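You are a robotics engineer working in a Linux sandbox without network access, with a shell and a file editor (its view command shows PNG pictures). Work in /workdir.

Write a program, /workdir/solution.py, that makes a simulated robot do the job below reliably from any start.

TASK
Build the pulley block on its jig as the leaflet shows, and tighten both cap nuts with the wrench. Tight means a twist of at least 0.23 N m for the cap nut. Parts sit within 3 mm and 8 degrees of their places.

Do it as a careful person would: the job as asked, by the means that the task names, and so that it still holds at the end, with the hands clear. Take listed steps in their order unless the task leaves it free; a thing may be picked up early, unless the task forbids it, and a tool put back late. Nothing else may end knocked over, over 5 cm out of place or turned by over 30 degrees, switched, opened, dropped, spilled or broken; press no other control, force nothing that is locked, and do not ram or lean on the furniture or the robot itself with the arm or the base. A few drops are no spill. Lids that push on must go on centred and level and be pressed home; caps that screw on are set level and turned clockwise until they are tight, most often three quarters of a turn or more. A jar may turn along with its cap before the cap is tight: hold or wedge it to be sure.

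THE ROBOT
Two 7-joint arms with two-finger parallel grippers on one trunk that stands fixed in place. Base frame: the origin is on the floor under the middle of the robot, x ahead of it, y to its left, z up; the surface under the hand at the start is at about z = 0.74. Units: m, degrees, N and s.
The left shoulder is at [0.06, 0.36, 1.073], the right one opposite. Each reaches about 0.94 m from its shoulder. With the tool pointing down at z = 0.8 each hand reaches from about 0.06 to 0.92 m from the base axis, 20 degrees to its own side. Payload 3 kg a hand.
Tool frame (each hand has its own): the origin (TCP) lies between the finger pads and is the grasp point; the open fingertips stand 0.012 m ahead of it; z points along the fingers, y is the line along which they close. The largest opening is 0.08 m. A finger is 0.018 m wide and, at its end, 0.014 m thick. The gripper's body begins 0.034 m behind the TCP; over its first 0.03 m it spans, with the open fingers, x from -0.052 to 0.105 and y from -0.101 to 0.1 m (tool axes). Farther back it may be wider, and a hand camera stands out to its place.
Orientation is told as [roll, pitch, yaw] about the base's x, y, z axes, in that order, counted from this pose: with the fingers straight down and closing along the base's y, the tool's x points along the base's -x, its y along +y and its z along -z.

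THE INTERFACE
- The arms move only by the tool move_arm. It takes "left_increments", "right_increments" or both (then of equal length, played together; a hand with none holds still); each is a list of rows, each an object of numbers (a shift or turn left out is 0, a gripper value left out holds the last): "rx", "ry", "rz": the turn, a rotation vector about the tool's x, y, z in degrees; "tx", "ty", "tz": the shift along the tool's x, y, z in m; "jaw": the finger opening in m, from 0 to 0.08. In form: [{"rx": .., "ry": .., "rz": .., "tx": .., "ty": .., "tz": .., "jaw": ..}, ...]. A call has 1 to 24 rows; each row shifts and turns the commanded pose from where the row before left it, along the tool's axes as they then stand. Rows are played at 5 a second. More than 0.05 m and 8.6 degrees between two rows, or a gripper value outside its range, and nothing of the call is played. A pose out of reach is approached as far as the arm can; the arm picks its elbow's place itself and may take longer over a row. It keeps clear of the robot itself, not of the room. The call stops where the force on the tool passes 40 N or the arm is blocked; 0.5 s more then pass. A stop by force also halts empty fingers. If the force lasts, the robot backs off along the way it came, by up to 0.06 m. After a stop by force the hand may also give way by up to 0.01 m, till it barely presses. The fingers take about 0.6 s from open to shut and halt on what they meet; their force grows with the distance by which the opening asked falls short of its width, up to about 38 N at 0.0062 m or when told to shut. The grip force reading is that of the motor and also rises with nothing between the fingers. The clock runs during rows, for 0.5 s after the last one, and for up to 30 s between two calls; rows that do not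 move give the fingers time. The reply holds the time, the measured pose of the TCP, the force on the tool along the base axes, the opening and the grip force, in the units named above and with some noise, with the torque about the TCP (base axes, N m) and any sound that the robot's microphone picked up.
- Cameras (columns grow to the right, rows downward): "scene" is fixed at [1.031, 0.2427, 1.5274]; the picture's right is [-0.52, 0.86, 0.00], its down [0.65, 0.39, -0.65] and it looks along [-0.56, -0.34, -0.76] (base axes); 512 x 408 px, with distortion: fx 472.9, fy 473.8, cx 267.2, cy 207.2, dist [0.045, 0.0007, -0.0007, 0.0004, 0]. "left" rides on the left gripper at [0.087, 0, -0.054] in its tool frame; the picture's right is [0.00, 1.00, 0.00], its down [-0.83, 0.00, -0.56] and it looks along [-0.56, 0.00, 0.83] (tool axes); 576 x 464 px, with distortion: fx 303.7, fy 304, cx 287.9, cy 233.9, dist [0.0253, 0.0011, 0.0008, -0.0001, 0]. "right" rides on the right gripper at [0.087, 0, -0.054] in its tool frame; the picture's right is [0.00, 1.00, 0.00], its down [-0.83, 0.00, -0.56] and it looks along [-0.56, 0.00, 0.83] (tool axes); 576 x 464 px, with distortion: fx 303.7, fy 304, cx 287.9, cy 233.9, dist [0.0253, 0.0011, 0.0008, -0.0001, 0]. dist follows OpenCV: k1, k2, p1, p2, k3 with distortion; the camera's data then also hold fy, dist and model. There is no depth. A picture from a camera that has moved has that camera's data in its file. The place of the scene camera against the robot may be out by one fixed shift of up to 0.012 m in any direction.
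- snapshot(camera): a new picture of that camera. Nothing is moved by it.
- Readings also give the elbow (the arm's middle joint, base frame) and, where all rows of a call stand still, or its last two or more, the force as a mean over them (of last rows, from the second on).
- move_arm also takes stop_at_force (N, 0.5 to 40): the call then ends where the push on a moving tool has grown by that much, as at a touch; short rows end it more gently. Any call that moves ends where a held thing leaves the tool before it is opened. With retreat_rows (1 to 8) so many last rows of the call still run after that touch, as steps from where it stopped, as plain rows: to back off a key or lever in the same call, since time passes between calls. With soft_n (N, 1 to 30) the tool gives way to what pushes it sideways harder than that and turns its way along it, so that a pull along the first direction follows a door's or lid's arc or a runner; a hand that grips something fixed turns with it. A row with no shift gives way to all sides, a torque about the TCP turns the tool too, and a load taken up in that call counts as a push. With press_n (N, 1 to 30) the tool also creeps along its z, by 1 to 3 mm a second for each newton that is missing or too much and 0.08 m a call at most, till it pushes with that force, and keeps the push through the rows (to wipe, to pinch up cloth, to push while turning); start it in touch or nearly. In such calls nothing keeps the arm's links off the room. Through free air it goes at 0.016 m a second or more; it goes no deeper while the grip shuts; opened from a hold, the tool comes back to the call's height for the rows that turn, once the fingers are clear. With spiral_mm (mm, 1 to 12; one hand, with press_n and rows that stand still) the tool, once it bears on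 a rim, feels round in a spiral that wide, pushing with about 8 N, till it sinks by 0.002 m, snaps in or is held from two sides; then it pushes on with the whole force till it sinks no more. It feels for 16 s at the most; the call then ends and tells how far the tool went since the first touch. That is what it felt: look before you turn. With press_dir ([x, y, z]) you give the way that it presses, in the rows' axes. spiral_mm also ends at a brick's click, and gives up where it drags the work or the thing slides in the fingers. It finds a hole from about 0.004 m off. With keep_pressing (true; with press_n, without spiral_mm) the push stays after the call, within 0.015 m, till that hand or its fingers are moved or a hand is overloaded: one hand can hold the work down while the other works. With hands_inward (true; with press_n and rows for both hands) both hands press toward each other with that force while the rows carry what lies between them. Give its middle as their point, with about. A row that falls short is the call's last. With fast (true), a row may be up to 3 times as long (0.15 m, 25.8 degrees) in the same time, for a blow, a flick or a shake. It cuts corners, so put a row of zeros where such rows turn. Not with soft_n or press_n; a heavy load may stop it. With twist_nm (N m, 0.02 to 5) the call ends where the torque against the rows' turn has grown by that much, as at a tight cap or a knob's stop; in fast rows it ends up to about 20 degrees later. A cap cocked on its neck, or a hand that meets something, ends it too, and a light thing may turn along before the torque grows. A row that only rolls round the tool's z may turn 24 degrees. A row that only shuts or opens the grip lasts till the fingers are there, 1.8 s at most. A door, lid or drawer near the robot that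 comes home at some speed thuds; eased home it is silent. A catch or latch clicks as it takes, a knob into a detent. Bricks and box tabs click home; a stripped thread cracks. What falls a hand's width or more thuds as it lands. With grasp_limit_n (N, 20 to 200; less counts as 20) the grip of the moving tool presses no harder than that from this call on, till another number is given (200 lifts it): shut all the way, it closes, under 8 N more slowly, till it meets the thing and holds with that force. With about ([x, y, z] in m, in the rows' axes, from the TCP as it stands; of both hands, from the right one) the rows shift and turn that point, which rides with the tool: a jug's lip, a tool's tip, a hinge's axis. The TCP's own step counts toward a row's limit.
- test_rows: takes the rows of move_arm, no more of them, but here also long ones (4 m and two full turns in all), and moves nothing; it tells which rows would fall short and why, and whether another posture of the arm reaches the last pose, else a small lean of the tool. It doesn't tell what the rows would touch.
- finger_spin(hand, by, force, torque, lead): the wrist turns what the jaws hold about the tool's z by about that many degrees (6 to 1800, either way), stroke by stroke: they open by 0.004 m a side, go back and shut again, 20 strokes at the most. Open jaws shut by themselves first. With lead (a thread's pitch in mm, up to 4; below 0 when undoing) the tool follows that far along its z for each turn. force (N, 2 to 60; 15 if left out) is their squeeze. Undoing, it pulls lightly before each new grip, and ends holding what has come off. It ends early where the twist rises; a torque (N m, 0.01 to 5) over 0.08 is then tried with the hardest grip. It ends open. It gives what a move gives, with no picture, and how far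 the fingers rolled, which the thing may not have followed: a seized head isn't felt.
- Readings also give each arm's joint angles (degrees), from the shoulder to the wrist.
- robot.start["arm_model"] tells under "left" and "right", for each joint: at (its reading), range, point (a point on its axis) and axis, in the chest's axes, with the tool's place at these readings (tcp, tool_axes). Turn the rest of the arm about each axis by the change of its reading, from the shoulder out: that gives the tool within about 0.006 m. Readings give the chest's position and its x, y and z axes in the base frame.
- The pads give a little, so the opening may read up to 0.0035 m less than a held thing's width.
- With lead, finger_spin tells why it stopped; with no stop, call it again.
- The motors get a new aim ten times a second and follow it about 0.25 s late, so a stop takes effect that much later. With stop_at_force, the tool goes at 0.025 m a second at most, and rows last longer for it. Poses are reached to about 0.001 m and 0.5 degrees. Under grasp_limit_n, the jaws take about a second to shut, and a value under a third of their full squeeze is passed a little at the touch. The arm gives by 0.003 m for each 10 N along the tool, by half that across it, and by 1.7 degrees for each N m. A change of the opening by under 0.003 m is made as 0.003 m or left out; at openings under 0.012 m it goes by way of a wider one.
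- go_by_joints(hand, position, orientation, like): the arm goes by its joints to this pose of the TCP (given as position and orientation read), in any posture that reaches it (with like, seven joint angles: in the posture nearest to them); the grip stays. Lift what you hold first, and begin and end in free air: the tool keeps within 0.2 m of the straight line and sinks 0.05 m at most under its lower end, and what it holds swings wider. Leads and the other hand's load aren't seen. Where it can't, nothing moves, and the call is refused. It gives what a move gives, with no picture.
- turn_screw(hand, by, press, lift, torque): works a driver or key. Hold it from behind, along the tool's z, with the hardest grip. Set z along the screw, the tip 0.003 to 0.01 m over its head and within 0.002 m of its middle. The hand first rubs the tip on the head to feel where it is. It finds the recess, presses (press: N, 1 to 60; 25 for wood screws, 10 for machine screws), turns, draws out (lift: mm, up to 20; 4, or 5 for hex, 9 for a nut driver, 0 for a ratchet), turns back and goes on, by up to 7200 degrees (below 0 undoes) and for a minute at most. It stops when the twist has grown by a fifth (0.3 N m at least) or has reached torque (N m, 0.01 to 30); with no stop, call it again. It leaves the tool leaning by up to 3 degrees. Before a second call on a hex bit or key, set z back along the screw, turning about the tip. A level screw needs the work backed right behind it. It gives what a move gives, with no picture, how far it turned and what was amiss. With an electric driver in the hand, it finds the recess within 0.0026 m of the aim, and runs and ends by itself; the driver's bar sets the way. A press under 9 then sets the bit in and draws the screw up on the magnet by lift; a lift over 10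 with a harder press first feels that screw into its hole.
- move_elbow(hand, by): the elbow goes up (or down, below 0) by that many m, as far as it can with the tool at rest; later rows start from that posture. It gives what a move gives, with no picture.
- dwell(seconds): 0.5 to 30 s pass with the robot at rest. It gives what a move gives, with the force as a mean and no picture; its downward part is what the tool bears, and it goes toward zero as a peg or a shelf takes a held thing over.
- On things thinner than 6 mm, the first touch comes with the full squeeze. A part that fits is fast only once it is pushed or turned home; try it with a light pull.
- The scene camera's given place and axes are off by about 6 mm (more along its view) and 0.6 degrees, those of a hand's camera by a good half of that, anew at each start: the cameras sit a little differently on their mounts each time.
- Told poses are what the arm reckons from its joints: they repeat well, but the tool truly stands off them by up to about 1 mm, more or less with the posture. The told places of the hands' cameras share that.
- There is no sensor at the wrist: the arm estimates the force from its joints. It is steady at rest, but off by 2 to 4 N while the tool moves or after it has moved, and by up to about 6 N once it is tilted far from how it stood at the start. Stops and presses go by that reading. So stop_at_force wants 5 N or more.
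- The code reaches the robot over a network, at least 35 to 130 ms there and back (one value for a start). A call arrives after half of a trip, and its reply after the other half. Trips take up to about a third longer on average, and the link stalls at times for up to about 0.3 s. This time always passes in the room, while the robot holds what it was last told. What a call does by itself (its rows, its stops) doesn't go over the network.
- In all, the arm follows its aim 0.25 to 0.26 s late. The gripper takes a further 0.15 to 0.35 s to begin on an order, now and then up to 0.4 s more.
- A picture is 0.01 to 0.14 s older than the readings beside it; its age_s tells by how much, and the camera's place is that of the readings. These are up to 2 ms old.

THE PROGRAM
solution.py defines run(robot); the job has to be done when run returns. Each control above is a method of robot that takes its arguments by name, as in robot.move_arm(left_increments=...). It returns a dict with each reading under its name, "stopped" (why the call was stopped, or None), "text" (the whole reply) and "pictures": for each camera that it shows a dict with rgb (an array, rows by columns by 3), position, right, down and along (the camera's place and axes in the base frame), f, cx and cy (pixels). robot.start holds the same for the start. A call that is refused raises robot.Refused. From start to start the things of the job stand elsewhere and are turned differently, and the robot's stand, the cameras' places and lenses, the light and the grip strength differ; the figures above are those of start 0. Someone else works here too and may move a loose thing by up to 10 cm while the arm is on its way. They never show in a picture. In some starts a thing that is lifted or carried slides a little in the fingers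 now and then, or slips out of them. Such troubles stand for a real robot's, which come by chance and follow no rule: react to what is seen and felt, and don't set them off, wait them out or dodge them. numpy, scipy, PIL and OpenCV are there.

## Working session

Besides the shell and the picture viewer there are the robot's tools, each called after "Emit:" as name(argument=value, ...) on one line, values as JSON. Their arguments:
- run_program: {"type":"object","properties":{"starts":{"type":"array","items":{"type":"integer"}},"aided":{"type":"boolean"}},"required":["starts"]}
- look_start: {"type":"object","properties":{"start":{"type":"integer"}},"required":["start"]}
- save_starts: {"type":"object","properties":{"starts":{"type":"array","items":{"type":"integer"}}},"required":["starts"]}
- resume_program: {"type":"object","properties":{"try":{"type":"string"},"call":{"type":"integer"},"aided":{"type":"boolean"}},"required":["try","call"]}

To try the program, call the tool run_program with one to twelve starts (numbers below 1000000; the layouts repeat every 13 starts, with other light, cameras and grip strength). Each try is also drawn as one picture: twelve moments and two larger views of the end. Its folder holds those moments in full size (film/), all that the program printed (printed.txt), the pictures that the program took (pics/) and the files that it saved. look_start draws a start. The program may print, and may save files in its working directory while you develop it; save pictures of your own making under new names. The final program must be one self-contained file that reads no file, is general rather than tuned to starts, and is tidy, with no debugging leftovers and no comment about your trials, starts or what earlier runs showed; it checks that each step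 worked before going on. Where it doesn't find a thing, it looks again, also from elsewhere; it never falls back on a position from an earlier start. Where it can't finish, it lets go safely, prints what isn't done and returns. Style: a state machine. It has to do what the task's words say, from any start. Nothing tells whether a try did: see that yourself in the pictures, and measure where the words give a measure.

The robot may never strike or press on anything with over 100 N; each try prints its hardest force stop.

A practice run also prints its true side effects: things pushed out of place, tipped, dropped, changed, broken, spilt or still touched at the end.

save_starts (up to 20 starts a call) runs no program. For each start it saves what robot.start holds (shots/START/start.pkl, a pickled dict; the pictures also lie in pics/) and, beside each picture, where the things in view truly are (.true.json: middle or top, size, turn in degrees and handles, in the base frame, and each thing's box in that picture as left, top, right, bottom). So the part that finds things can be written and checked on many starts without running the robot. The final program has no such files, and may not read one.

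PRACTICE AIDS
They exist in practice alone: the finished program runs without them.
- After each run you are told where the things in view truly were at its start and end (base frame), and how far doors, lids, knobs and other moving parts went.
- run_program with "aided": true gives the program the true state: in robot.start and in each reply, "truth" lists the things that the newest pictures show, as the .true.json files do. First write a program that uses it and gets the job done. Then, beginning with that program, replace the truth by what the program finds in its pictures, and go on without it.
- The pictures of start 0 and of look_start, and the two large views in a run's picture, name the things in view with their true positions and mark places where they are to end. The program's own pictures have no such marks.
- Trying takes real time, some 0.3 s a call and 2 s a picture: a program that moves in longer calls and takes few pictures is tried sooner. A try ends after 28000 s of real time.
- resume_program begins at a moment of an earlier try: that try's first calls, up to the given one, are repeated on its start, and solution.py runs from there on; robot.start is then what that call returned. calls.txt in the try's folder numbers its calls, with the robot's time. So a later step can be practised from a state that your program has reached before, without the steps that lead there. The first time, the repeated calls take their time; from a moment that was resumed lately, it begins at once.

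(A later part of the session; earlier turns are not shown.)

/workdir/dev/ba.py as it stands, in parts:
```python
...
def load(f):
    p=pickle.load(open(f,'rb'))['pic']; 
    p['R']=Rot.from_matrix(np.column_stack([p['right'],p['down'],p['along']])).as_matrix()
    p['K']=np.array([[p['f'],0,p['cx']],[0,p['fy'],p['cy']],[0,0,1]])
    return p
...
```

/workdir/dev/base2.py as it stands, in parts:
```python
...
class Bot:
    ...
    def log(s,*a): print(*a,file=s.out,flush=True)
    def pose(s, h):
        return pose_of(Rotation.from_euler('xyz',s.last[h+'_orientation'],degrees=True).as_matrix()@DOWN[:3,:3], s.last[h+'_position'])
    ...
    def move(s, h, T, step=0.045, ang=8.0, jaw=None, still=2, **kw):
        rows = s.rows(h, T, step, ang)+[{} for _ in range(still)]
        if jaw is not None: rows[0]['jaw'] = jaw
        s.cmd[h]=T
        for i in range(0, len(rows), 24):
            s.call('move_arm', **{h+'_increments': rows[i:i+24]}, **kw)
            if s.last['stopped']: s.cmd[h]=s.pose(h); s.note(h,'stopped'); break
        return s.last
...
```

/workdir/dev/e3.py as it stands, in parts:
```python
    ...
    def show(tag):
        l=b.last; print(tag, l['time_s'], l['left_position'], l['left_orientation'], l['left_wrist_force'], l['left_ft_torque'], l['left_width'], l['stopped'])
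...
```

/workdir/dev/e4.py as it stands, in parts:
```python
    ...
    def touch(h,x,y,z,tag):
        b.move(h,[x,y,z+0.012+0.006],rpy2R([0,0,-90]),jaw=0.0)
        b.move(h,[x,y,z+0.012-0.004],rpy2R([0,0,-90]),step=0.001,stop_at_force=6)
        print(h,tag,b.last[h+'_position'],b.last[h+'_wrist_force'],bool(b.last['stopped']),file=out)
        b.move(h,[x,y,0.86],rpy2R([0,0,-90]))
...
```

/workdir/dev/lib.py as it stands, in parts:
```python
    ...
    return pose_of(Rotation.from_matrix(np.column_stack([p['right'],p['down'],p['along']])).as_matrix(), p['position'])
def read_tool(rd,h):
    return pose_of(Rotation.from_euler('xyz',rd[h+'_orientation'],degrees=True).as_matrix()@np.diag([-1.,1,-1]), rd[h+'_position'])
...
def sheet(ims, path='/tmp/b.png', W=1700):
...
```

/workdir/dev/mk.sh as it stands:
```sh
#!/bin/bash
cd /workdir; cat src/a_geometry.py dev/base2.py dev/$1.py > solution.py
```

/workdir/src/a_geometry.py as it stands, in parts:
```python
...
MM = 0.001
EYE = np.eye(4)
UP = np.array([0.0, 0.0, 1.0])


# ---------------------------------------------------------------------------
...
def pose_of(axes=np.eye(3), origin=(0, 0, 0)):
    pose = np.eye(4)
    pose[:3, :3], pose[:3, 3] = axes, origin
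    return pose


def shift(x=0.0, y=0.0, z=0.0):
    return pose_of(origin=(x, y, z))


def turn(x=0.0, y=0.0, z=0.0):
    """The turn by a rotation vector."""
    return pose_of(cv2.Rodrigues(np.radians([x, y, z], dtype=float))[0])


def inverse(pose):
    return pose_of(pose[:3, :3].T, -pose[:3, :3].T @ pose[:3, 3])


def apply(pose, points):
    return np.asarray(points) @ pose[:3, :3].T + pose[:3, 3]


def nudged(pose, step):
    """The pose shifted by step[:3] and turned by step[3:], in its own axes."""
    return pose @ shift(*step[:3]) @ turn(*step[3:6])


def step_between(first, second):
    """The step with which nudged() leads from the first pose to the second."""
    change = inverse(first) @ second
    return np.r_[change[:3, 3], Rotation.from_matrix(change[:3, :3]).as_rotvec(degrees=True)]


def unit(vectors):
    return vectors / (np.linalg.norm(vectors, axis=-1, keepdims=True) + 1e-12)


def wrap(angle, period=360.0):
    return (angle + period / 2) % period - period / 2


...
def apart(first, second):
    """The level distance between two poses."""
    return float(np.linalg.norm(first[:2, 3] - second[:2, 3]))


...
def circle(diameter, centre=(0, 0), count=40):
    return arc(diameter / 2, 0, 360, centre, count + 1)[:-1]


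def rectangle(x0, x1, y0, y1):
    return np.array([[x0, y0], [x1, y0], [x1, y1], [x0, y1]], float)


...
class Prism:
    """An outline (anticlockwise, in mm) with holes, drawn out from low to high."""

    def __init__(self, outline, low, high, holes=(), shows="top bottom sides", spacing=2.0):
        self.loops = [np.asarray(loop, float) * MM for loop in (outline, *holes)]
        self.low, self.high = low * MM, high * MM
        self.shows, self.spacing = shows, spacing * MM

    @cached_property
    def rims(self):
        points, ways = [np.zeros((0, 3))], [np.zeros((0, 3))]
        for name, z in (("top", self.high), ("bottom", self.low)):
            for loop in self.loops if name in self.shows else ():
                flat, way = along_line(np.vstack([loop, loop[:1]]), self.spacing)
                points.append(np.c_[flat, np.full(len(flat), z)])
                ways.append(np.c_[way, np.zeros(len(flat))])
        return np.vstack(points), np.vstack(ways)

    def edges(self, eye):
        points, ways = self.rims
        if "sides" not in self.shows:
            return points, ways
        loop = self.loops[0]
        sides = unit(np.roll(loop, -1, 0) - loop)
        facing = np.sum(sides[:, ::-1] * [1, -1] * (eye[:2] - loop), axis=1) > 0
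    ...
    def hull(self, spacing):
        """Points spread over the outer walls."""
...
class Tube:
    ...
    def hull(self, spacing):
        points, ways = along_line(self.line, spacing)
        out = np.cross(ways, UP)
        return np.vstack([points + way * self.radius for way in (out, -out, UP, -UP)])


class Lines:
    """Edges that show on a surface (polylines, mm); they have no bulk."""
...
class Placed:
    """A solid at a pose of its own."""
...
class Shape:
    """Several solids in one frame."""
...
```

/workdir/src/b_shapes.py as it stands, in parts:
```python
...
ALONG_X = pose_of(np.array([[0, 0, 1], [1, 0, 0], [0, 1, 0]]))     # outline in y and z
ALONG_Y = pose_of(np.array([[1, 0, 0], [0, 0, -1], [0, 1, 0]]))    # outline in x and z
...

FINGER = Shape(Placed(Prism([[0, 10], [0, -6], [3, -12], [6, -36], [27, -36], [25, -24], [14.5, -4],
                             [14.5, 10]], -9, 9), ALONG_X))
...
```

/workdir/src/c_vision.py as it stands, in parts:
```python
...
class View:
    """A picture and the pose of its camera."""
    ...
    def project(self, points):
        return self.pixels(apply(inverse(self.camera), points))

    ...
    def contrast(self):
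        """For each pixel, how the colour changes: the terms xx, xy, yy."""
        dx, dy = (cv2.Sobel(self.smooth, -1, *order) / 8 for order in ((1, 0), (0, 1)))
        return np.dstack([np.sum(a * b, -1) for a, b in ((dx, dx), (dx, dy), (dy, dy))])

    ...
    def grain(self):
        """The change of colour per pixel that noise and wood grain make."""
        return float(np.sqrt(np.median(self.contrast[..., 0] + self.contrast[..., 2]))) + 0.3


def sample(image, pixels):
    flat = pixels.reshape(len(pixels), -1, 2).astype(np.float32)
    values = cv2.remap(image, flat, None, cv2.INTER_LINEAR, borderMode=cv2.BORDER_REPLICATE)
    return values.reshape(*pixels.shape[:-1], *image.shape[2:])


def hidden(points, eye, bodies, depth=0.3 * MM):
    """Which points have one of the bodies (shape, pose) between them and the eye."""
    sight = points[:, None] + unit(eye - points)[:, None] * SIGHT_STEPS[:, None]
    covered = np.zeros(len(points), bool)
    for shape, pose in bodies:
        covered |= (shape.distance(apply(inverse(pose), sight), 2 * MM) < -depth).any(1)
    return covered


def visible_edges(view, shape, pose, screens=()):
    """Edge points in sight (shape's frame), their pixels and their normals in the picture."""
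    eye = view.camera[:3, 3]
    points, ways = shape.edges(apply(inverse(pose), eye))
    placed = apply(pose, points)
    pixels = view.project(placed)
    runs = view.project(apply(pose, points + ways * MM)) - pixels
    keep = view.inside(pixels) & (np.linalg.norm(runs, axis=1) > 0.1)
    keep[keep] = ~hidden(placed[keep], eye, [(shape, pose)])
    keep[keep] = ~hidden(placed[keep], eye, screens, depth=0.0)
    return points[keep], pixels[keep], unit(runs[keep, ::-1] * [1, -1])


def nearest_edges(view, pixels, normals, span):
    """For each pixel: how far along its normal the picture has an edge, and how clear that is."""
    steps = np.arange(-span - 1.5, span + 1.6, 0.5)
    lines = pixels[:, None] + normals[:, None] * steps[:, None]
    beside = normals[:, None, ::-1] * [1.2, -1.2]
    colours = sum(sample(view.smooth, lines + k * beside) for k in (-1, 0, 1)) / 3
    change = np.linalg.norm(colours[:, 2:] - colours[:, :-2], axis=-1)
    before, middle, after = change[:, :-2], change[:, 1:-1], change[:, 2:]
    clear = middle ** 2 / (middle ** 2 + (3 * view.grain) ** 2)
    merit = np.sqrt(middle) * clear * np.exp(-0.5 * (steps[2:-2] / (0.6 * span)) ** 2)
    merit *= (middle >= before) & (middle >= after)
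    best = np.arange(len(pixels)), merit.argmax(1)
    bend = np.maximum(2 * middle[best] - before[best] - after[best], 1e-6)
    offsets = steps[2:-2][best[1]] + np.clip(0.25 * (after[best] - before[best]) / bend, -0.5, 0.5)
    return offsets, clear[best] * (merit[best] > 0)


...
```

View /tmp/b.png

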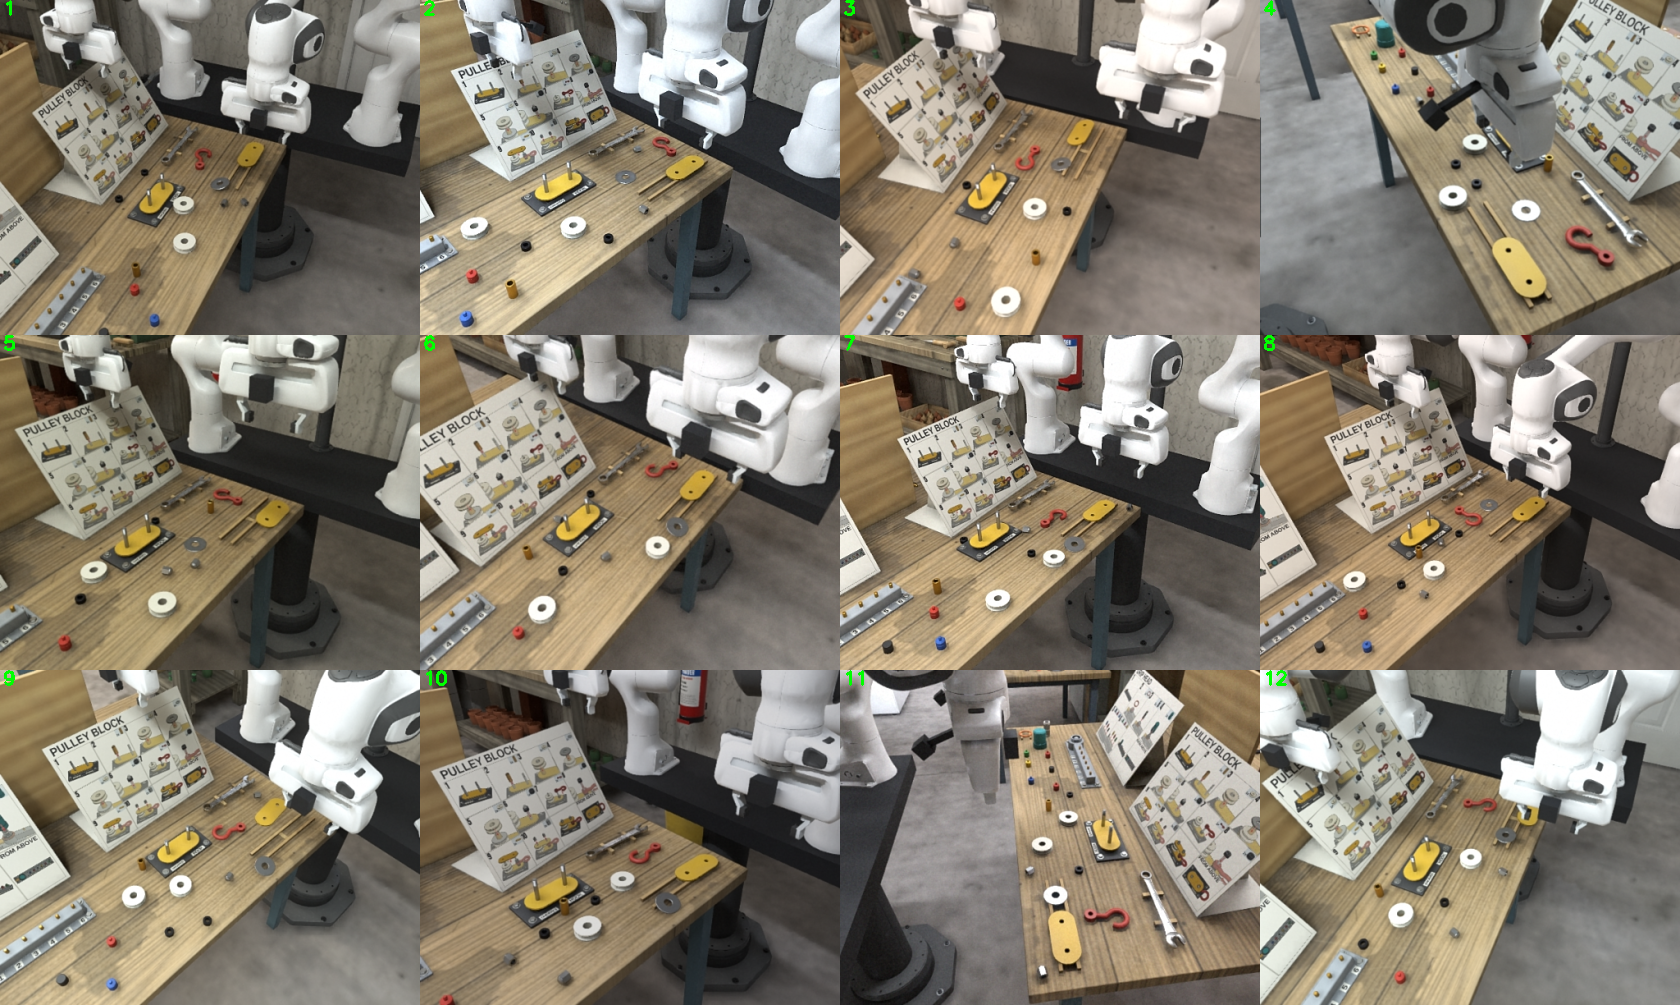

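```bash
cd /workdir; cat > dev/t4.py <<'EOF'
exec(open('/workdir/dev/lib.py').read())
short={'long axle sleeve':'sl','nylon sheave':'sh','short collar':'co','divider disc':'DI','cheek plate':'PL','lifting hook':'ho','cap nut':'nu'}
for s in range(13):
    T={}
    for f in glob.glob(f'shots/{s}/pics/*.true.json'):
        for t in json.load(open(f))['things']: T[(t['name'],tuple(t['centre']))]=t
    out=[]
    for t in sorted(T.values(),key=lambda t:t['name']):
        if t['name'] in short:
            c=t['centre']; r=min(np.hypot(c[0]-.06,c[1]-k*.36) for k in (1,-1))
            e=''
            if short[t['name']] in('DI','PL'): e=' z%d..%d t%d y%d'%(*(np.array(t['foot_top_z'])*1000-740).round(),t['tilt'],t['yaw'])
            elif t['tilt'] not in (0,90) : e=' t%d'%t['tilt']
            if r>0.74 or e: out.append('%s(%.2f,%.2f r%.2f%s)'%(short[t['name']],c[0],c[1],r,e))
    print(s,len([t for t in T.values() if t['name'] in short]),' '.join(out))
EOF
python dev/t4.py
```

```text
0 10 nu(0.83,-0.03 r0.84) PL(0.34,0.04 r0.43 z10..14 t0 y180) DI(0.45,0.03 r0.51 z10..13 t0 y-180) sl(0.74,-0.04 r0.75) sh(0.80,-0.12 r0.78) sh(0.75,0.02 r0.76)
1 10 PL(0.34,0.04 r0.43 z10..14 t0 y180) DI(0.50,0.00 r0.57 z-1..17 t14 y175) sl(0.88,-0.05 r0.87) sh(0.75,0.01 r0.77)
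2 10 PL(0.34,0.14 r0.36 z10..14 t0 y180) DI(0.48,0.04 r0.52 z0..3 t0 y-172) sl(0.88,0.16 r0.85) sh(0.85,-0.05 r0.85) co(0.80,0.07 r0.80)
3 10 nu(0.75,0.03 r0.77) nu(0.85,-0.00 r0.87) PL(0.26,0.15 r0.29 z0..17 t13 y-179) DI(0.42,0.15 r0.42 z0..15 t13 y180) sh(0.83,0.20 r0.79)
4 10 PL(0.61,-0.41 r0.56 z10..14 t0 y-90) DI(0.70,-0.30 r0.64 z0..3 t0 y-68) sl(0.80,-0.21 r0.76)
5 10 PL(0.33,0.07 r0.39 z0..17 t13 y-179) DI(0.55,-0.02 r0.60 z0..3 t0 y-162) sh(0.77,-0.14 r0.74) sh(0.75,0.05 r0.76) co(0.83,-0.10 r0.82)
6 10 PL(0.29,0.18 r0.29 z10..14 t0 y-178) DI(0.45,0.22 r0.41 z-1..17 t14 y-175) sl(0.73,-0.01 r0.75) sh(0.81,0.12 r0.78)
7 10 PL(0.34,0.09 r0.39 z10..14 t0 y180) DI(0.52,0.12 r0.52 z-3..17 t12 y175) sl(0.86,-0.04 r0.87) sh(0.81,0.11 r0.79)
8 10 nu(0.78,0.03 r0.79) PL(0.34,0.04 r0.43 z10..14 t0 y180) DI(0.40,-0.08 r0.44 z0..3 t0 y-178) sh(0.87,-0.13 r0.84) co(0.80,-0.03 r0.81)
9 10 PL(0.34,-0.05 r0.41 z0..4 t0 y-171) DI(0.51,0.07 r0.53 z-2..18 t15 y-178) sh(0.82,-0.09 r0.80) co(0.81,0.04 r0.82)
10 10 nu(0.85,0.22 r0.81) nu(0.90,0.11 r0.88) PL(0.43,0.18 r0.41 z10..14 t0 y178) DI(0.57,0.22 r0.53 z-1..18 t15 y175) sl(0.75,0.07 r0.74) co(0.81,0.10 r0.80)
11 10 PL(0.61,-0.41 r0.56 z10..14 t0 y-90) DI(0.61,-0.30 r0.56 z10..13 t0 y-91)
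12 10 PL(0.29,0.22 r0.27 z0..18 t13 y177) DI(0.41,0.18 r0.39 z10..13 t0 y-179) sh(0.74,0.05 r0.75) co(0.83,0.01 r0.85)
```

```bash
cd /workdir; python - <<'EOF'
s=open('src/a_geometry.py').read()
s=s.replace('''UP = np.array([0.0, 0.0, 1.0])
''','''UP = np.array([0.0, 0.0, 1.0])
DOWN = np.diag([-1.0, 1.0, -1.0, 1.0])     # the tool's axes with the fingers straight down
''')
s=s.replace('''def apply(pose, points):
    return np.asarray(points) @ pose[:3, :3].T + pose[:3, 3]
''','''def apply(pose, points):
    """The points moved by a pose, or by each of a stack of poses."""
    if pose.ndim == 2:
        return np.asarray(points) @ pose[:3, :3].T + pose[:3, 3]
    return points @ pose[:, :3, :3].transpose(0, 2, 1) + pose[:, None, :3, 3]


def steps_as_poses(steps):
    """A stack of poses from rows of a shift and a rotation vector."""
    poses = np.tile(EYE, (len(steps), 1, 1))
    poses[:, :3, :3] = Rotation.from_rotvec(steps[:, 3:], degrees=True).as_matrix()
    poses[:, :3, 3] = steps[:, :3]
    return poses


def grid_of(reach, spacing):
    """All steps on a grid that reaches so far to both sides, in each of six ways."""
    axes = [np.arange(-np.ceil(far / gap), np.ceil(far / gap) + 1) * gap
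            for far, gap in zip(reach, spacing)]
    return np.stack(np.meshgrid(*axes, indexing="ij"), -1).reshape(-1, len(axes))
''')
open('src/a_geometry.py','w').write(s)

s=open('src/b_shapes.py').read()
s=s[:s.index('FINGER = ')]
s+='''RAILS = Shape(*[Prism(rectangle(-120, 120, y - 3.6, y + 3.6), 0, 10, shows="top", spacing=4)
                for y in (-18, 18)], Prism(rectangle(-4, 4, -15, 15), 0, 10, shows=""))
RESTS = Shape(*[Prism(rectangle(x - 4.5, x + 4.5, -23.5, 23.5), 0, 12, shows="top")
                for x in (55, 131)])

FINGER = Shape(Placed(Prism([[0, 10], [0, -6], [4, -7], [12, -36], [28, -36], [25, -24],
                             [14.5, -4], [14.5, 10]], -9, 9), ALONG_X))
FINGER_BULK = np.vstack([
    Placed(Prism([[0, 12], [0, -34], [27, -34], [26, -24], [14.5, -4], [14.5, 12]], -9, 9),
           ALONG_X).hull(4 * MM)])
HAND_BULK = np.vstack([
    Placed(Prism([[-21, -34], [21, -34], [21, -35], [-21, -35]], -94, 94), ALONG_Y).hull(8 * MM),
    Placed(Prism([[-26, -43], [26, -43], [31, -105], [-31, -105]], -102, 102), ALONG_Y).hull(0.02),
    Placed(Prism([[-53, -37], [-26, -37], [-26, -85], [-53, -85]], -16, 16), ALONG_Y).hull(9 * MM),
    Placed(Prism([[28, -84], [70, -51], [89, -38], [109, -69], [90, -84]], -18, 18),
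           ALONG_Y).hull(9 * MM),
    Prism(circle(120), -290, -105).hull(0.04)])


def fingers_at(tool, opening):
    return [(FINGER, tool @ turn(z=side) @ shift(y=opening / 2)) for side in (0, 180)]


def hand_points(*openings):
    """Points on the outside of the hand, with its fingers at each of these openings."""
    return np.vstack([HAND_BULK] + [(FINGER_BULK + [0, opening / 2, 0]) * [1, side, 1]
                                    for opening in openings for side in (-1, 1)])


def finger_marks(opening):
    """The edges of the pads that the hand's own camera sees."""
    lines = np.array([[[8.6, 9.63, -4], [8.6, 9.63, 7]], [[9.07, 1, 9.69], [9.07, 8.5, 9.69]],
                      [[-6, 8.28, -5.28], [6, 8.28, -5.28]], [[-8.85, 1, -5.1], [-8.85, 7, -5.1]],
                      [[8.7, 14.43, -3], [8.7, 14.43, 7]]]) + [0, opening / 2 / MM, 0]
    return Shape(Lines(*lines, *(lines * [1, -1, 1])))
'''
open('src/b_shapes.py','w').write(s)
EOF
cat > src/e_arm.py <<'EOF'


# ---------------------------------------------------------------------------
# The arms
# ---------------------------------------------------------------------------

CAMERA_MOUNT = pose_of(np.array([[0, -0.82708, -0.56208], [1, 0, 0], [0, -0.56208, 0.82708]]),
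                       (0.0875, 0, -0.054))
WIDE_OPEN = 0.08
TOUCH_N = 6.5
ROWS_PER_CALL = 24
LINK_RADIUS = 0.075
AROUND_LINK = unit(np.array([way for way in itertools.product((-1, 0, 1), (-1, 0, 1), (-1, 0))
                             if any(way)], float)) * LINK_RADIUS


class Slipped(Exception):
    """A move ended early: the hand met something, or lost what it held."""


def told_camera(picture):
    axes = np.column_stack([picture["right"], picture["down"], picture["along"]])
    return pose_of(Rotation.from_matrix(axes).as_matrix(), picture["position"])


def lean_and_yaw(tools):
    """Splits the turn of tool poses into a yaw and a lean (a level rotation vector) after it."""
    ahead = tools[:, :3, 2]
    lean = unit(np.cross(-UP, ahead)) * np.degrees(np.arccos(np.clip(-ahead[:, 2:], -1, 1)))
    back = Rotation.from_rotvec(-lean, degrees=True).apply(-tools[:, :3, 0])
    return lean, np.degrees(np.arctan2(back[:, 1], back[:, 0]))


class Chain:
    """An arm's joints, for telling which poses it reaches with its elbow up."""

    def __init__(self, model, chest):
        self.at, self.range = np.array(model["at"]), np.array(model["range"])
        self.points = apply(chest, model["point"])
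        self.axes = unit(np.array(model["axis"]) @ chest[:3, :3].T)
        self.tool = chest @ pose_of(np.array(model["tool_axes"]).T, model["tcp"])

    def forward(self, angles):
        """The tool's poses, and a point and the axis of every joint."""
        poses, points, axes = np.tile(EYE, (len(angles), 1, 1)), [], []
        for point, axis, change in zip(self.points, self.axes, (angles - self.at).T):
            points.append(poses[:, :3, :3] @ point + poses[:, :3, 3])
            axes.append(poses[:, :3, :3] @ axis)
            joint = steps_as_poses(np.c_[np.zeros((len(angles), 3)), np.outer(change, axis)])
            joint[:, :3, 3] = point - joint[:, :3, :3] @ point
            poses = poses @ joint
        return poses @ self.tool, np.stack(points, 1), np.stack(axes, 1)

    def bearing(self, tools):
        way = tools[:, :2, 3] - self.points[0, :2]
        return np.degrees(np.arctan2(way[:, 1], way[:, 0]))

    def wrist_roll(self, tools):
        """About where the last joint stands at these poses."""
        middle = self.range[6].mean()
        return middle + wrap(self.bearing(tools) - lean_and_yaw(tools)[1] - middle)

    def solve(self, tools):
        """For each pose: how awkward it is (inf out of reach), and the elbow and the wrist."""
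        angles = np.tile([0.0, 25, 0, 110, 0, 45, 0], (len(tools), 1))
        angles[:, 0], angles[:, 6] = self.bearing(tools), self.wrist_roll(tools)
        guess, free = angles[:, 6].copy(), [0, 1, 3, 4, 5, 6]
        for _ in range(12):
            poses, points, axes = self.forward(angles)
            turns = Rotation.from_matrix(tools[:, :3, :3] @ poses[:, :3, :3].transpose(0, 2, 1))
            miss = np.c_[tools[:, :3, 3] - poses[:, :3, 3], 0.2 * turns.as_rotvec()]
            slopes = np.dstack([np.cross(axes, poses[:, None, :3, 3] - points), 0.2 * axes])[:, free]
            step = np.linalg.solve(slopes @ slopes.transpose(0, 2, 1) + 2e-4 * np.eye(6),
                                   slopes @ miss[..., None])[..., 0]
            angles[:, free] += np.degrees(step / np.maximum(1, 2 * abs(step).max(1))[:, None])
            angles[:, 3] = np.maximum(angles[:, 3], self.range[3, 0])
        room = np.minimum(angles - self.range[:, 0], self.range[:, 1] - angles).min(1)
        room = np.minimum(room, np.minimum(guess - self.range[6, 0], self.range[6, 1] - guess))
        cost = (np.maximum(45 - room, 0) / 25) ** 2
        cost[(room < 10) | (np.linalg.norm(miss, axis=1) > MM)] = np.inf
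        return cost, points[:, 3], points[:, 5]


class Arm:
    """One arm with its hand and camera."""

    def __init__(self, robot, side, readings):
        self.robot, self.side, self.readings = robot, side, readings
        chest = pose_of(np.array(readings["chest axes"]).T, readings["chest position"])
        self.chain = Chain(readings["arm_model"][side], chest)
        self.home = shift(0.27, 0.5 if side == "left" else -0.5, 1.15) @ DOWN
        self.aim = self.tool
        self.mount = CAMERA_MOUNT
        self.jig = None     # the jig's pose as this arm reckons it

    def read(self, name):
        return self.readings[f"{self.side}_{name}"]

    @property
    def tool(self):
        axes = Rotation.from_euler("xyz", self.read("orientation"), degrees=True).as_matrix()
        return pose_of(axes, self.read("position")) @ DOWN

    @property
    def opening(self):
        return self.read("width")

    def call(self, control, **arguments):
        """Uses a control of the robot and returns why it stopped, if it did."""
        self.readings.update(getattr(self.robot, control)(**arguments))
        return self.readings["stopped"]

    def play(self, rows, **options):
        for first in range(0, len(rows), ROWS_PER_CALL):
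            part = {f"{self.side}_increments": rows[first:first + ROWS_PER_CALL]}
            if self.call("move_arm", **part, **options):
                self.aim = self.tool
                return False
        return True

    def follow(self, poses, jaw=None, rest=2, **options):
        """Takes the tool through these poses, one a row. False if it was stopped on the way."""
        steps = [step_between(first, second) for first, second in zip([self.aim, *poses], poses)]
        rows = [dict(zip(("tx", "ty", "tz", "rx", "ry", "rz"), map(float, step))) for step in steps]
        if jaw is not None:
            rows[0]["jaw"] = float(min(jaw, WIDE_OPEN))
        self.aim = poses[-1]
        return self.play(rows + [{} for _ in range(rest)], **options)

    def slide(self, goal, pace=8 * MM, **options):
        """A short, straight move."""
        step = step_between(self.aim, goal)
        count = int(max(np.linalg.norm(step[:3]) / pace, np.linalg.norm(step[3:]) / 3)) + 1
        return self.follow([nudged(self.aim, step * k / count) for k in range(1, count + 1)],
                           **options)

    def feel(self, goal, pace=2.5 * MM):
        """A straight move that ends at a touch. Returns how far short of the goal it ended."""
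        self.slide(goal, pace, stop_at_force=TOUCH_N)
        return float(self.tool[2, 3] - goal[2, 3])

    def settle(self, goal, within=0.35 * MM):
        """Goes to a pose near by, and makes up for the friction in the joints."""
        self.slide(goal, rest=3)
        for _ in range(3):
            miss = step_between(self.tool, goal)
            if np.linalg.norm(miss[:3]) < within and np.linalg.norm(miss[3:]) < 0.5:
                break
            self.aim = self.tool
            self.slide(goal, rest=3)

    def route(self, goal):
        """Closely spaced poses on the direct way to the goal, within the wrist's range."""
        ends = np.array([self.aim, goal])
        leans, yaws = lean_and_yaw(ends)
        likely = self.chain.bearing(ends) - [self.read("joint angles")[6],
                                             self.chain.wrist_roll(ends)[1]]
        yaws = likely + wrap(yaws - likely)
        count = int(max(apart(*ends) / (8 * MM), abs(yaws[1] - yaws[0]) / 3,
                        np.linalg.norm(leans[1] - leans[0]) / 3)) + 2
        turns = np.zeros((count, 6))
        turns[:, 5] = np.linspace(*yaws, count)
        moves = np.c_[np.linspace(*ends[:, :3, 3], count), np.linspace(*leans, count)]
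        return steps_as_poses(moves) @ steps_as_poses(turns) @ DOWN

    def run_along(self, poses, jaw=None, pace=0.035):
        """Follows closely spaced poses, speeding up and slowing down softly."""
        steps = np.array([step_between(*pair) for pair in zip(poses, poses[1:])])
        efforts = np.maximum(np.linalg.norm(steps[:, :3], axis=1) / pace,
                             np.linalg.norm(steps[:, 3:], axis=1) / 8) + 1e-9
        ends = np.cumsum(efforts)
        count = 1
        while True:
            speeds = np.minimum(np.minimum(np.arange(1, count + 1), np.arange(count, 0, -1)) / 4, 1)
            if speeds.sum() >= ends[-1]:
                break
            count += 1
        marks = np.cumsum(speeds) / speeds.sum() * ends[-1]
        index = np.minimum(np.searchsorted(ends, marks), len(steps) - 1)
        shares = 1 - (ends[index] - marks) / efforts[index]
        return self.follow([nudged(poses[k], steps[k] * share) for k, share in zip(index, shares)],
                           jaw)

    def raise_elbow(self):
        """Brings the elbow back up where it has wandered to one side."""
        cost, elbow, _ = self.chain.solve(self.aim[None])
        if np.isfinite(cost[0]) and elbow[0, 2] - self.read("elbow")[2] > 0.03:
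            self.call("move_elbow", hand=self.side, by=float(elbow[0, 2] - self.read("elbow")[2]))

    def set_jaw(self, opening):
        self.play([{"jaw": float(min(opening, WIDE_OPEN))}, {}, {}])

    def look(self):
        picture = self.robot.snapshot(camera=self.side)["pictures"][self.side]
        axes = told_camera(picture)[:3, :3] @ CAMERA_MOUNT[:3, :3].T
        tool = pose_of(Rotation.from_matrix(axes).as_matrix(), self.read("position"))
        return View(picture, tool @ self.mount, tool, self.opening)
EOF
cat > dev/t5.py <<'EOF'
exec(open('/workdir/dev/lib.py').read())
st=pickle.load(open('shots/0/start.pkl','rb'))
a=Arm(None,'right',st)
print(len(HAND_BULK),len(FINGER_BULK))
T=[];Q=[]
for f in sorted(glob.glob('runs/005_start0/right*.pkl')+glob.glob('runs/007_start0/p0[03].pkl')):
    r=pickle.load(open(f,'rb'))['rd']; T.append(read_tool(r,'right')); Q.append(r['right_joint angles'])
T=np.array(T);Q=np.array(Q)
print(np.abs(a.chain.forward(Q)[0]-T).max((1,2)))
t=time.time(); print(a.chain.solve(T)); print(time.time()-t)
for tilt in (0,15,30,45):
    P=np.array([shift(0.06+r,-0.36,0.755)@turn(z=180)@DOWN@turn(y=tilt) for r in np.arange(.7,.92,.02)]); print(tilt,a.chain.solve(P)[0].round(1))
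    P=np.array([shift(0.06+r,-0.36,0.755)@turn(z=0)@DOWN@turn(y=-tilt) for r in np.arange(.7,.92,.02)]); print(tilt,a.chain.solve(P)[0].round(1))
P=np.array([shift(0.6,-0.1,0.755)@turn(z=y)@DOWN@turn(y=t) for y in range(0,360,10) for t in (-30,-15,0,15,30,45)]); t=time.time(); c=a.chain.solve(P)[0]; print(time.time()-t); print(c.reshape(36,6).T.round(0))
EOF
python dev/t5.py
```

```text
846 240
[0.001  0.001  0.0014 0.0006 0.0016 0.0021 0.0009 0.0013 0.0012]
(array([0.    , 0.    ,    inf,    inf,    inf,    inf,    inf, 0.3581,    inf]), array([[ 0.264 , -0.2744,  1.3134],
       [ 0.2639, -0.2745,  1.3136],
       [ 0.2641, -0.2746,  1.3134],
       [ 0.2638, -0.2747,  1.3138],
       [ 0.2438, -0.283 ,  1.332 ],
       [ 0.2224, -0.2875,  1.3472],
       [ 0.2651, -0.2639,  1.3085],
       [ 0.296 , -0.1933,  1.2253],
       [ 0.2659, -0.2188,  1.2838]]), array([[ 0.5538, -0.1531,  1.0777],
       [ 0.5534, -0.1534,  1.0775],
       [ 0.5541, -0.1535,  1.078 ],
       [ 0.5534, -0.1539,  1.0777],
       [ 0.553 , -0.1538,  1.1272],
       [ 0.52  , -0.1549,  1.128 ],
       [ 0.5808, -0.1164,  1.1274],
       [ 0.539 , -0.0219,  0.9688],
       [ 0.5131, -0.0496,  1.03  ]]))
0.005047798156738281
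0 [0.4 0.4 0.4 0.4 0.4 inf inf inf inf inf inf inf]
0 [0.  0.  0.1 0.2 0.4 inf inf inf inf inf inf inf]
15 [0.4 0.4 0.4 0.4 0.4 0.4 0.5 1.1 inf inf inf inf]
15 [0.  0.  0.  0.  0.1 0.2 0.5 1.1 inf inf inf inf]
30 [0.6 0.4 0.4 0.4 0.4 0.4 0.4 0.5 0.9 inf inf inf]
30 [0.6 0.4 0.3 0.2 0.1 0.1 0.3 0.5 0.9 inf inf inf]
45 [inf inf inf 1.7 1.4 1.1 0.8 0.6 0.9 1.6 inf inf]
45 [inf inf inf 1.7 1.4 1.1 0.8 0.6 0.9 1.6 inf inf]
0.01507878303527832
[[inf  2.  2.  2.  2.  0.  0.  0.  0.  0.  0.  0.  0.  0.  0.  0.  0.  0.  0.  0.  0.  1.  1. inf inf inf inf inf inf inf inf inf inf inf inf inf]
 [ 0.  0.  0.  0.  0.  0.  0.  0.  0.  0.  0.  0.  0.  0.  0.  0.  0.  0.  0.  0.  0.  1.  1. inf inf inf inf inf inf inf inf  2.  1.  0.  0.  0.]
 [ 0.  0.  0.  0.  0.  0.  0.  0.  0.  0.  0.  0.  0.  0.  0.  0.  0.  0.  0.  0.  0.  1.  1. inf inf inf inf inf  2.  1.  0.  0.  0.  0.  0.  0.]
 [ 0.  0.  0.  0.  0.  0.  0.  0.  0.  0.  0.  0.  0.  0.  0.  0.  0.  0.  0.  0.  0.  1. inf inf inf inf inf inf  2.  1.  0.  0.  0.  0.  0.  0.]
 [ 0.  0.  0.  0.  0.  0.  0.  0.  0.  0.  0.  0.  0.  0.  0.  0.  0.  0.  0.  2.  2.  2.  2. inf inf inf inf inf  2.  1.  0.  0.  0.  0.  0.  0.]
 [ 0.  0.  0.  0.  0.  0.  0.  0.  0.  0.  0.  0.  0.  0.  0.  0.  0.  0.  0. inf inf inf inf inf inf inf inf inf  2.  1.  0.  0.  0.  0.  0.  0.]]
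```

```bash
cd /workdir; python - <<'EOF'
s=open('src/c_vision.py').read()
s=s.replace('''        return float(np.sqrt(np.median(self.contrast[..., 0] + self.contrast[..., 2]))) + 0.3
''','''        return float(np.sqrt(np.median(self.contrast[..., 0] + self.contrast[..., 2]))) + 0.3

    @cached_property
    def colours(self):
        """For each class of colour, how surely each pixel is of it; the wood is the reference."""
        logs = np.log(self.smooth + 10)
        tones = np.dstack([logs[..., 0] - logs[..., 1], logs[..., 2] - logs[..., 1], logs.mean(-1)])
        warmth = tones[..., 0] - tones[..., 1]
        woody = (warmth > 0.3) & (warmth < 0.85) & (tones[..., 0] < 0.35)
        red, blue, light = np.moveaxis(tones - np.median(tones[woody] if woody.any() else tones,
                                                         axis=0), -1, 0)
        grey = ramp(blue - red, 0.13, 0.3) * ramp(blue - red, 1.1, 0.8)
        return {"grey": grey,
                "pale": grey * ramp(light, -0.9, -0.6),
                "black": ramp(blue - red, 0.05, 0.2) * ramp(light, -0.45, -0.8),
                "yellow": ramp(-blue, 0.15, 0.35) * ramp(red, 0.6, 0.45),
                "red": ramp(red, 0.35, 0.55),
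                "not wood": ramp(np.hypot(red, blue), 0.12, 0.24)}

    def silhouette(self, bodies, grow=2):
        """A mask of where these bodies (shape, pose) show."""
        mask = np.zeros(self.rgb.shape[:2], np.uint8)
        for shape, pose in bodies:
            for corners in shape.corners:
                outline = cv2.convexHull(self.project(apply(pose, corners)).astype(np.int32))
                cv2.fillConvexPoly(mask, outline, 1)
        return cv2.dilate(mask, np.ones((2 * grow + 1,) * 2, np.uint8)) > 0


def ramp(values, zero, one):
    return np.clip((values - zero) / (one - zero), 0, 1).astype(np.float32)
''')
s=s.replace('''def nearest_edges(''','''def scan(view, shape, poses, screens=()):
    """How well the shape's edges lie on the picture's, at each of some similar poses."""
    points, _, normals = visible_edges(view, shape, poses[len(poses) // 2], screens)
    if len(points) < 8:
        return np.zeros(len(poses))
    skip = len(points) // 120 + 1
    points, (x, y) = points[::skip], normals[::skip].T.astype(np.float32)
    pixels = view.pixels(apply((inverse(view.camera) @ poses).astype(np.float32),
                               points.astype(np.float32)))
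    xx, xy, yy = np.moveaxis(sample(view.contrast, pixels), -1, 0)
    across = np.maximum(xx * x * x + 2 * xy * x * y + yy * y * y, 0)
    excess = np.maximum(np.sqrt(across) - np.sqrt(np.maximum(xx + yy - across, 0)), 0)
    return np.mean(excess / (excess + 2 * view.grain), axis=1)


def nearest_edges(''')
open('src/c_vision.py','w').write(s)
s=open('src/a_geometry.py').read()
s=s.replace('''    @cached_property
    def hull(self):
        return np.vstack([solid.hull(6 * MM) for solid in self.solids])
''','''    @cached_property
    def corners(self):
        """For each solid, points that span it."""
        return [solid.hull(4 * MM) for solid in self.solids]

    @cached_property
    def hull(self):
        return np.vstack(self.corners)
''')
open('src/a_geometry.py','w').write(s)
s=open('dev/lib.py').read()
a=s.index('def told_camera'); b=s.index('def read_tool')
s=s[:a]+s[b:]
s+='''
def colour_image(v):
    c=v.colours; im=np.zeros_like(v.rgb)
    for k,col in (('not wood',(0,90,0)),('grey',(90,90,160)),('pale',(255,255,255)),('black',(0,200,255)),('yellow',(255,220,0)),('red',(255,0,0))):
        im=im*(1-c[k][...,None])+c[k][...,None]*np.array(col)
    return im.astype(np.uint8)
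'''
open('dev/lib.py','w').write(s)
EOF
python - <<'EOF'
exec(open('/workdir/dev/lib.py').read())
ims=[]
for s in range(1,13):
    st=pickle.load(open(f'shots/{s}/start.pkl','rb')); p=st['pictures']['scene']
    v=View(p,told_camera(p))
    ims.append(cv2.resize(colour_image(v),(400,319),interpolation=cv2.INTER_AREA))
sheet(ims,W=1600)
EOF
```

```text
(no output)
```

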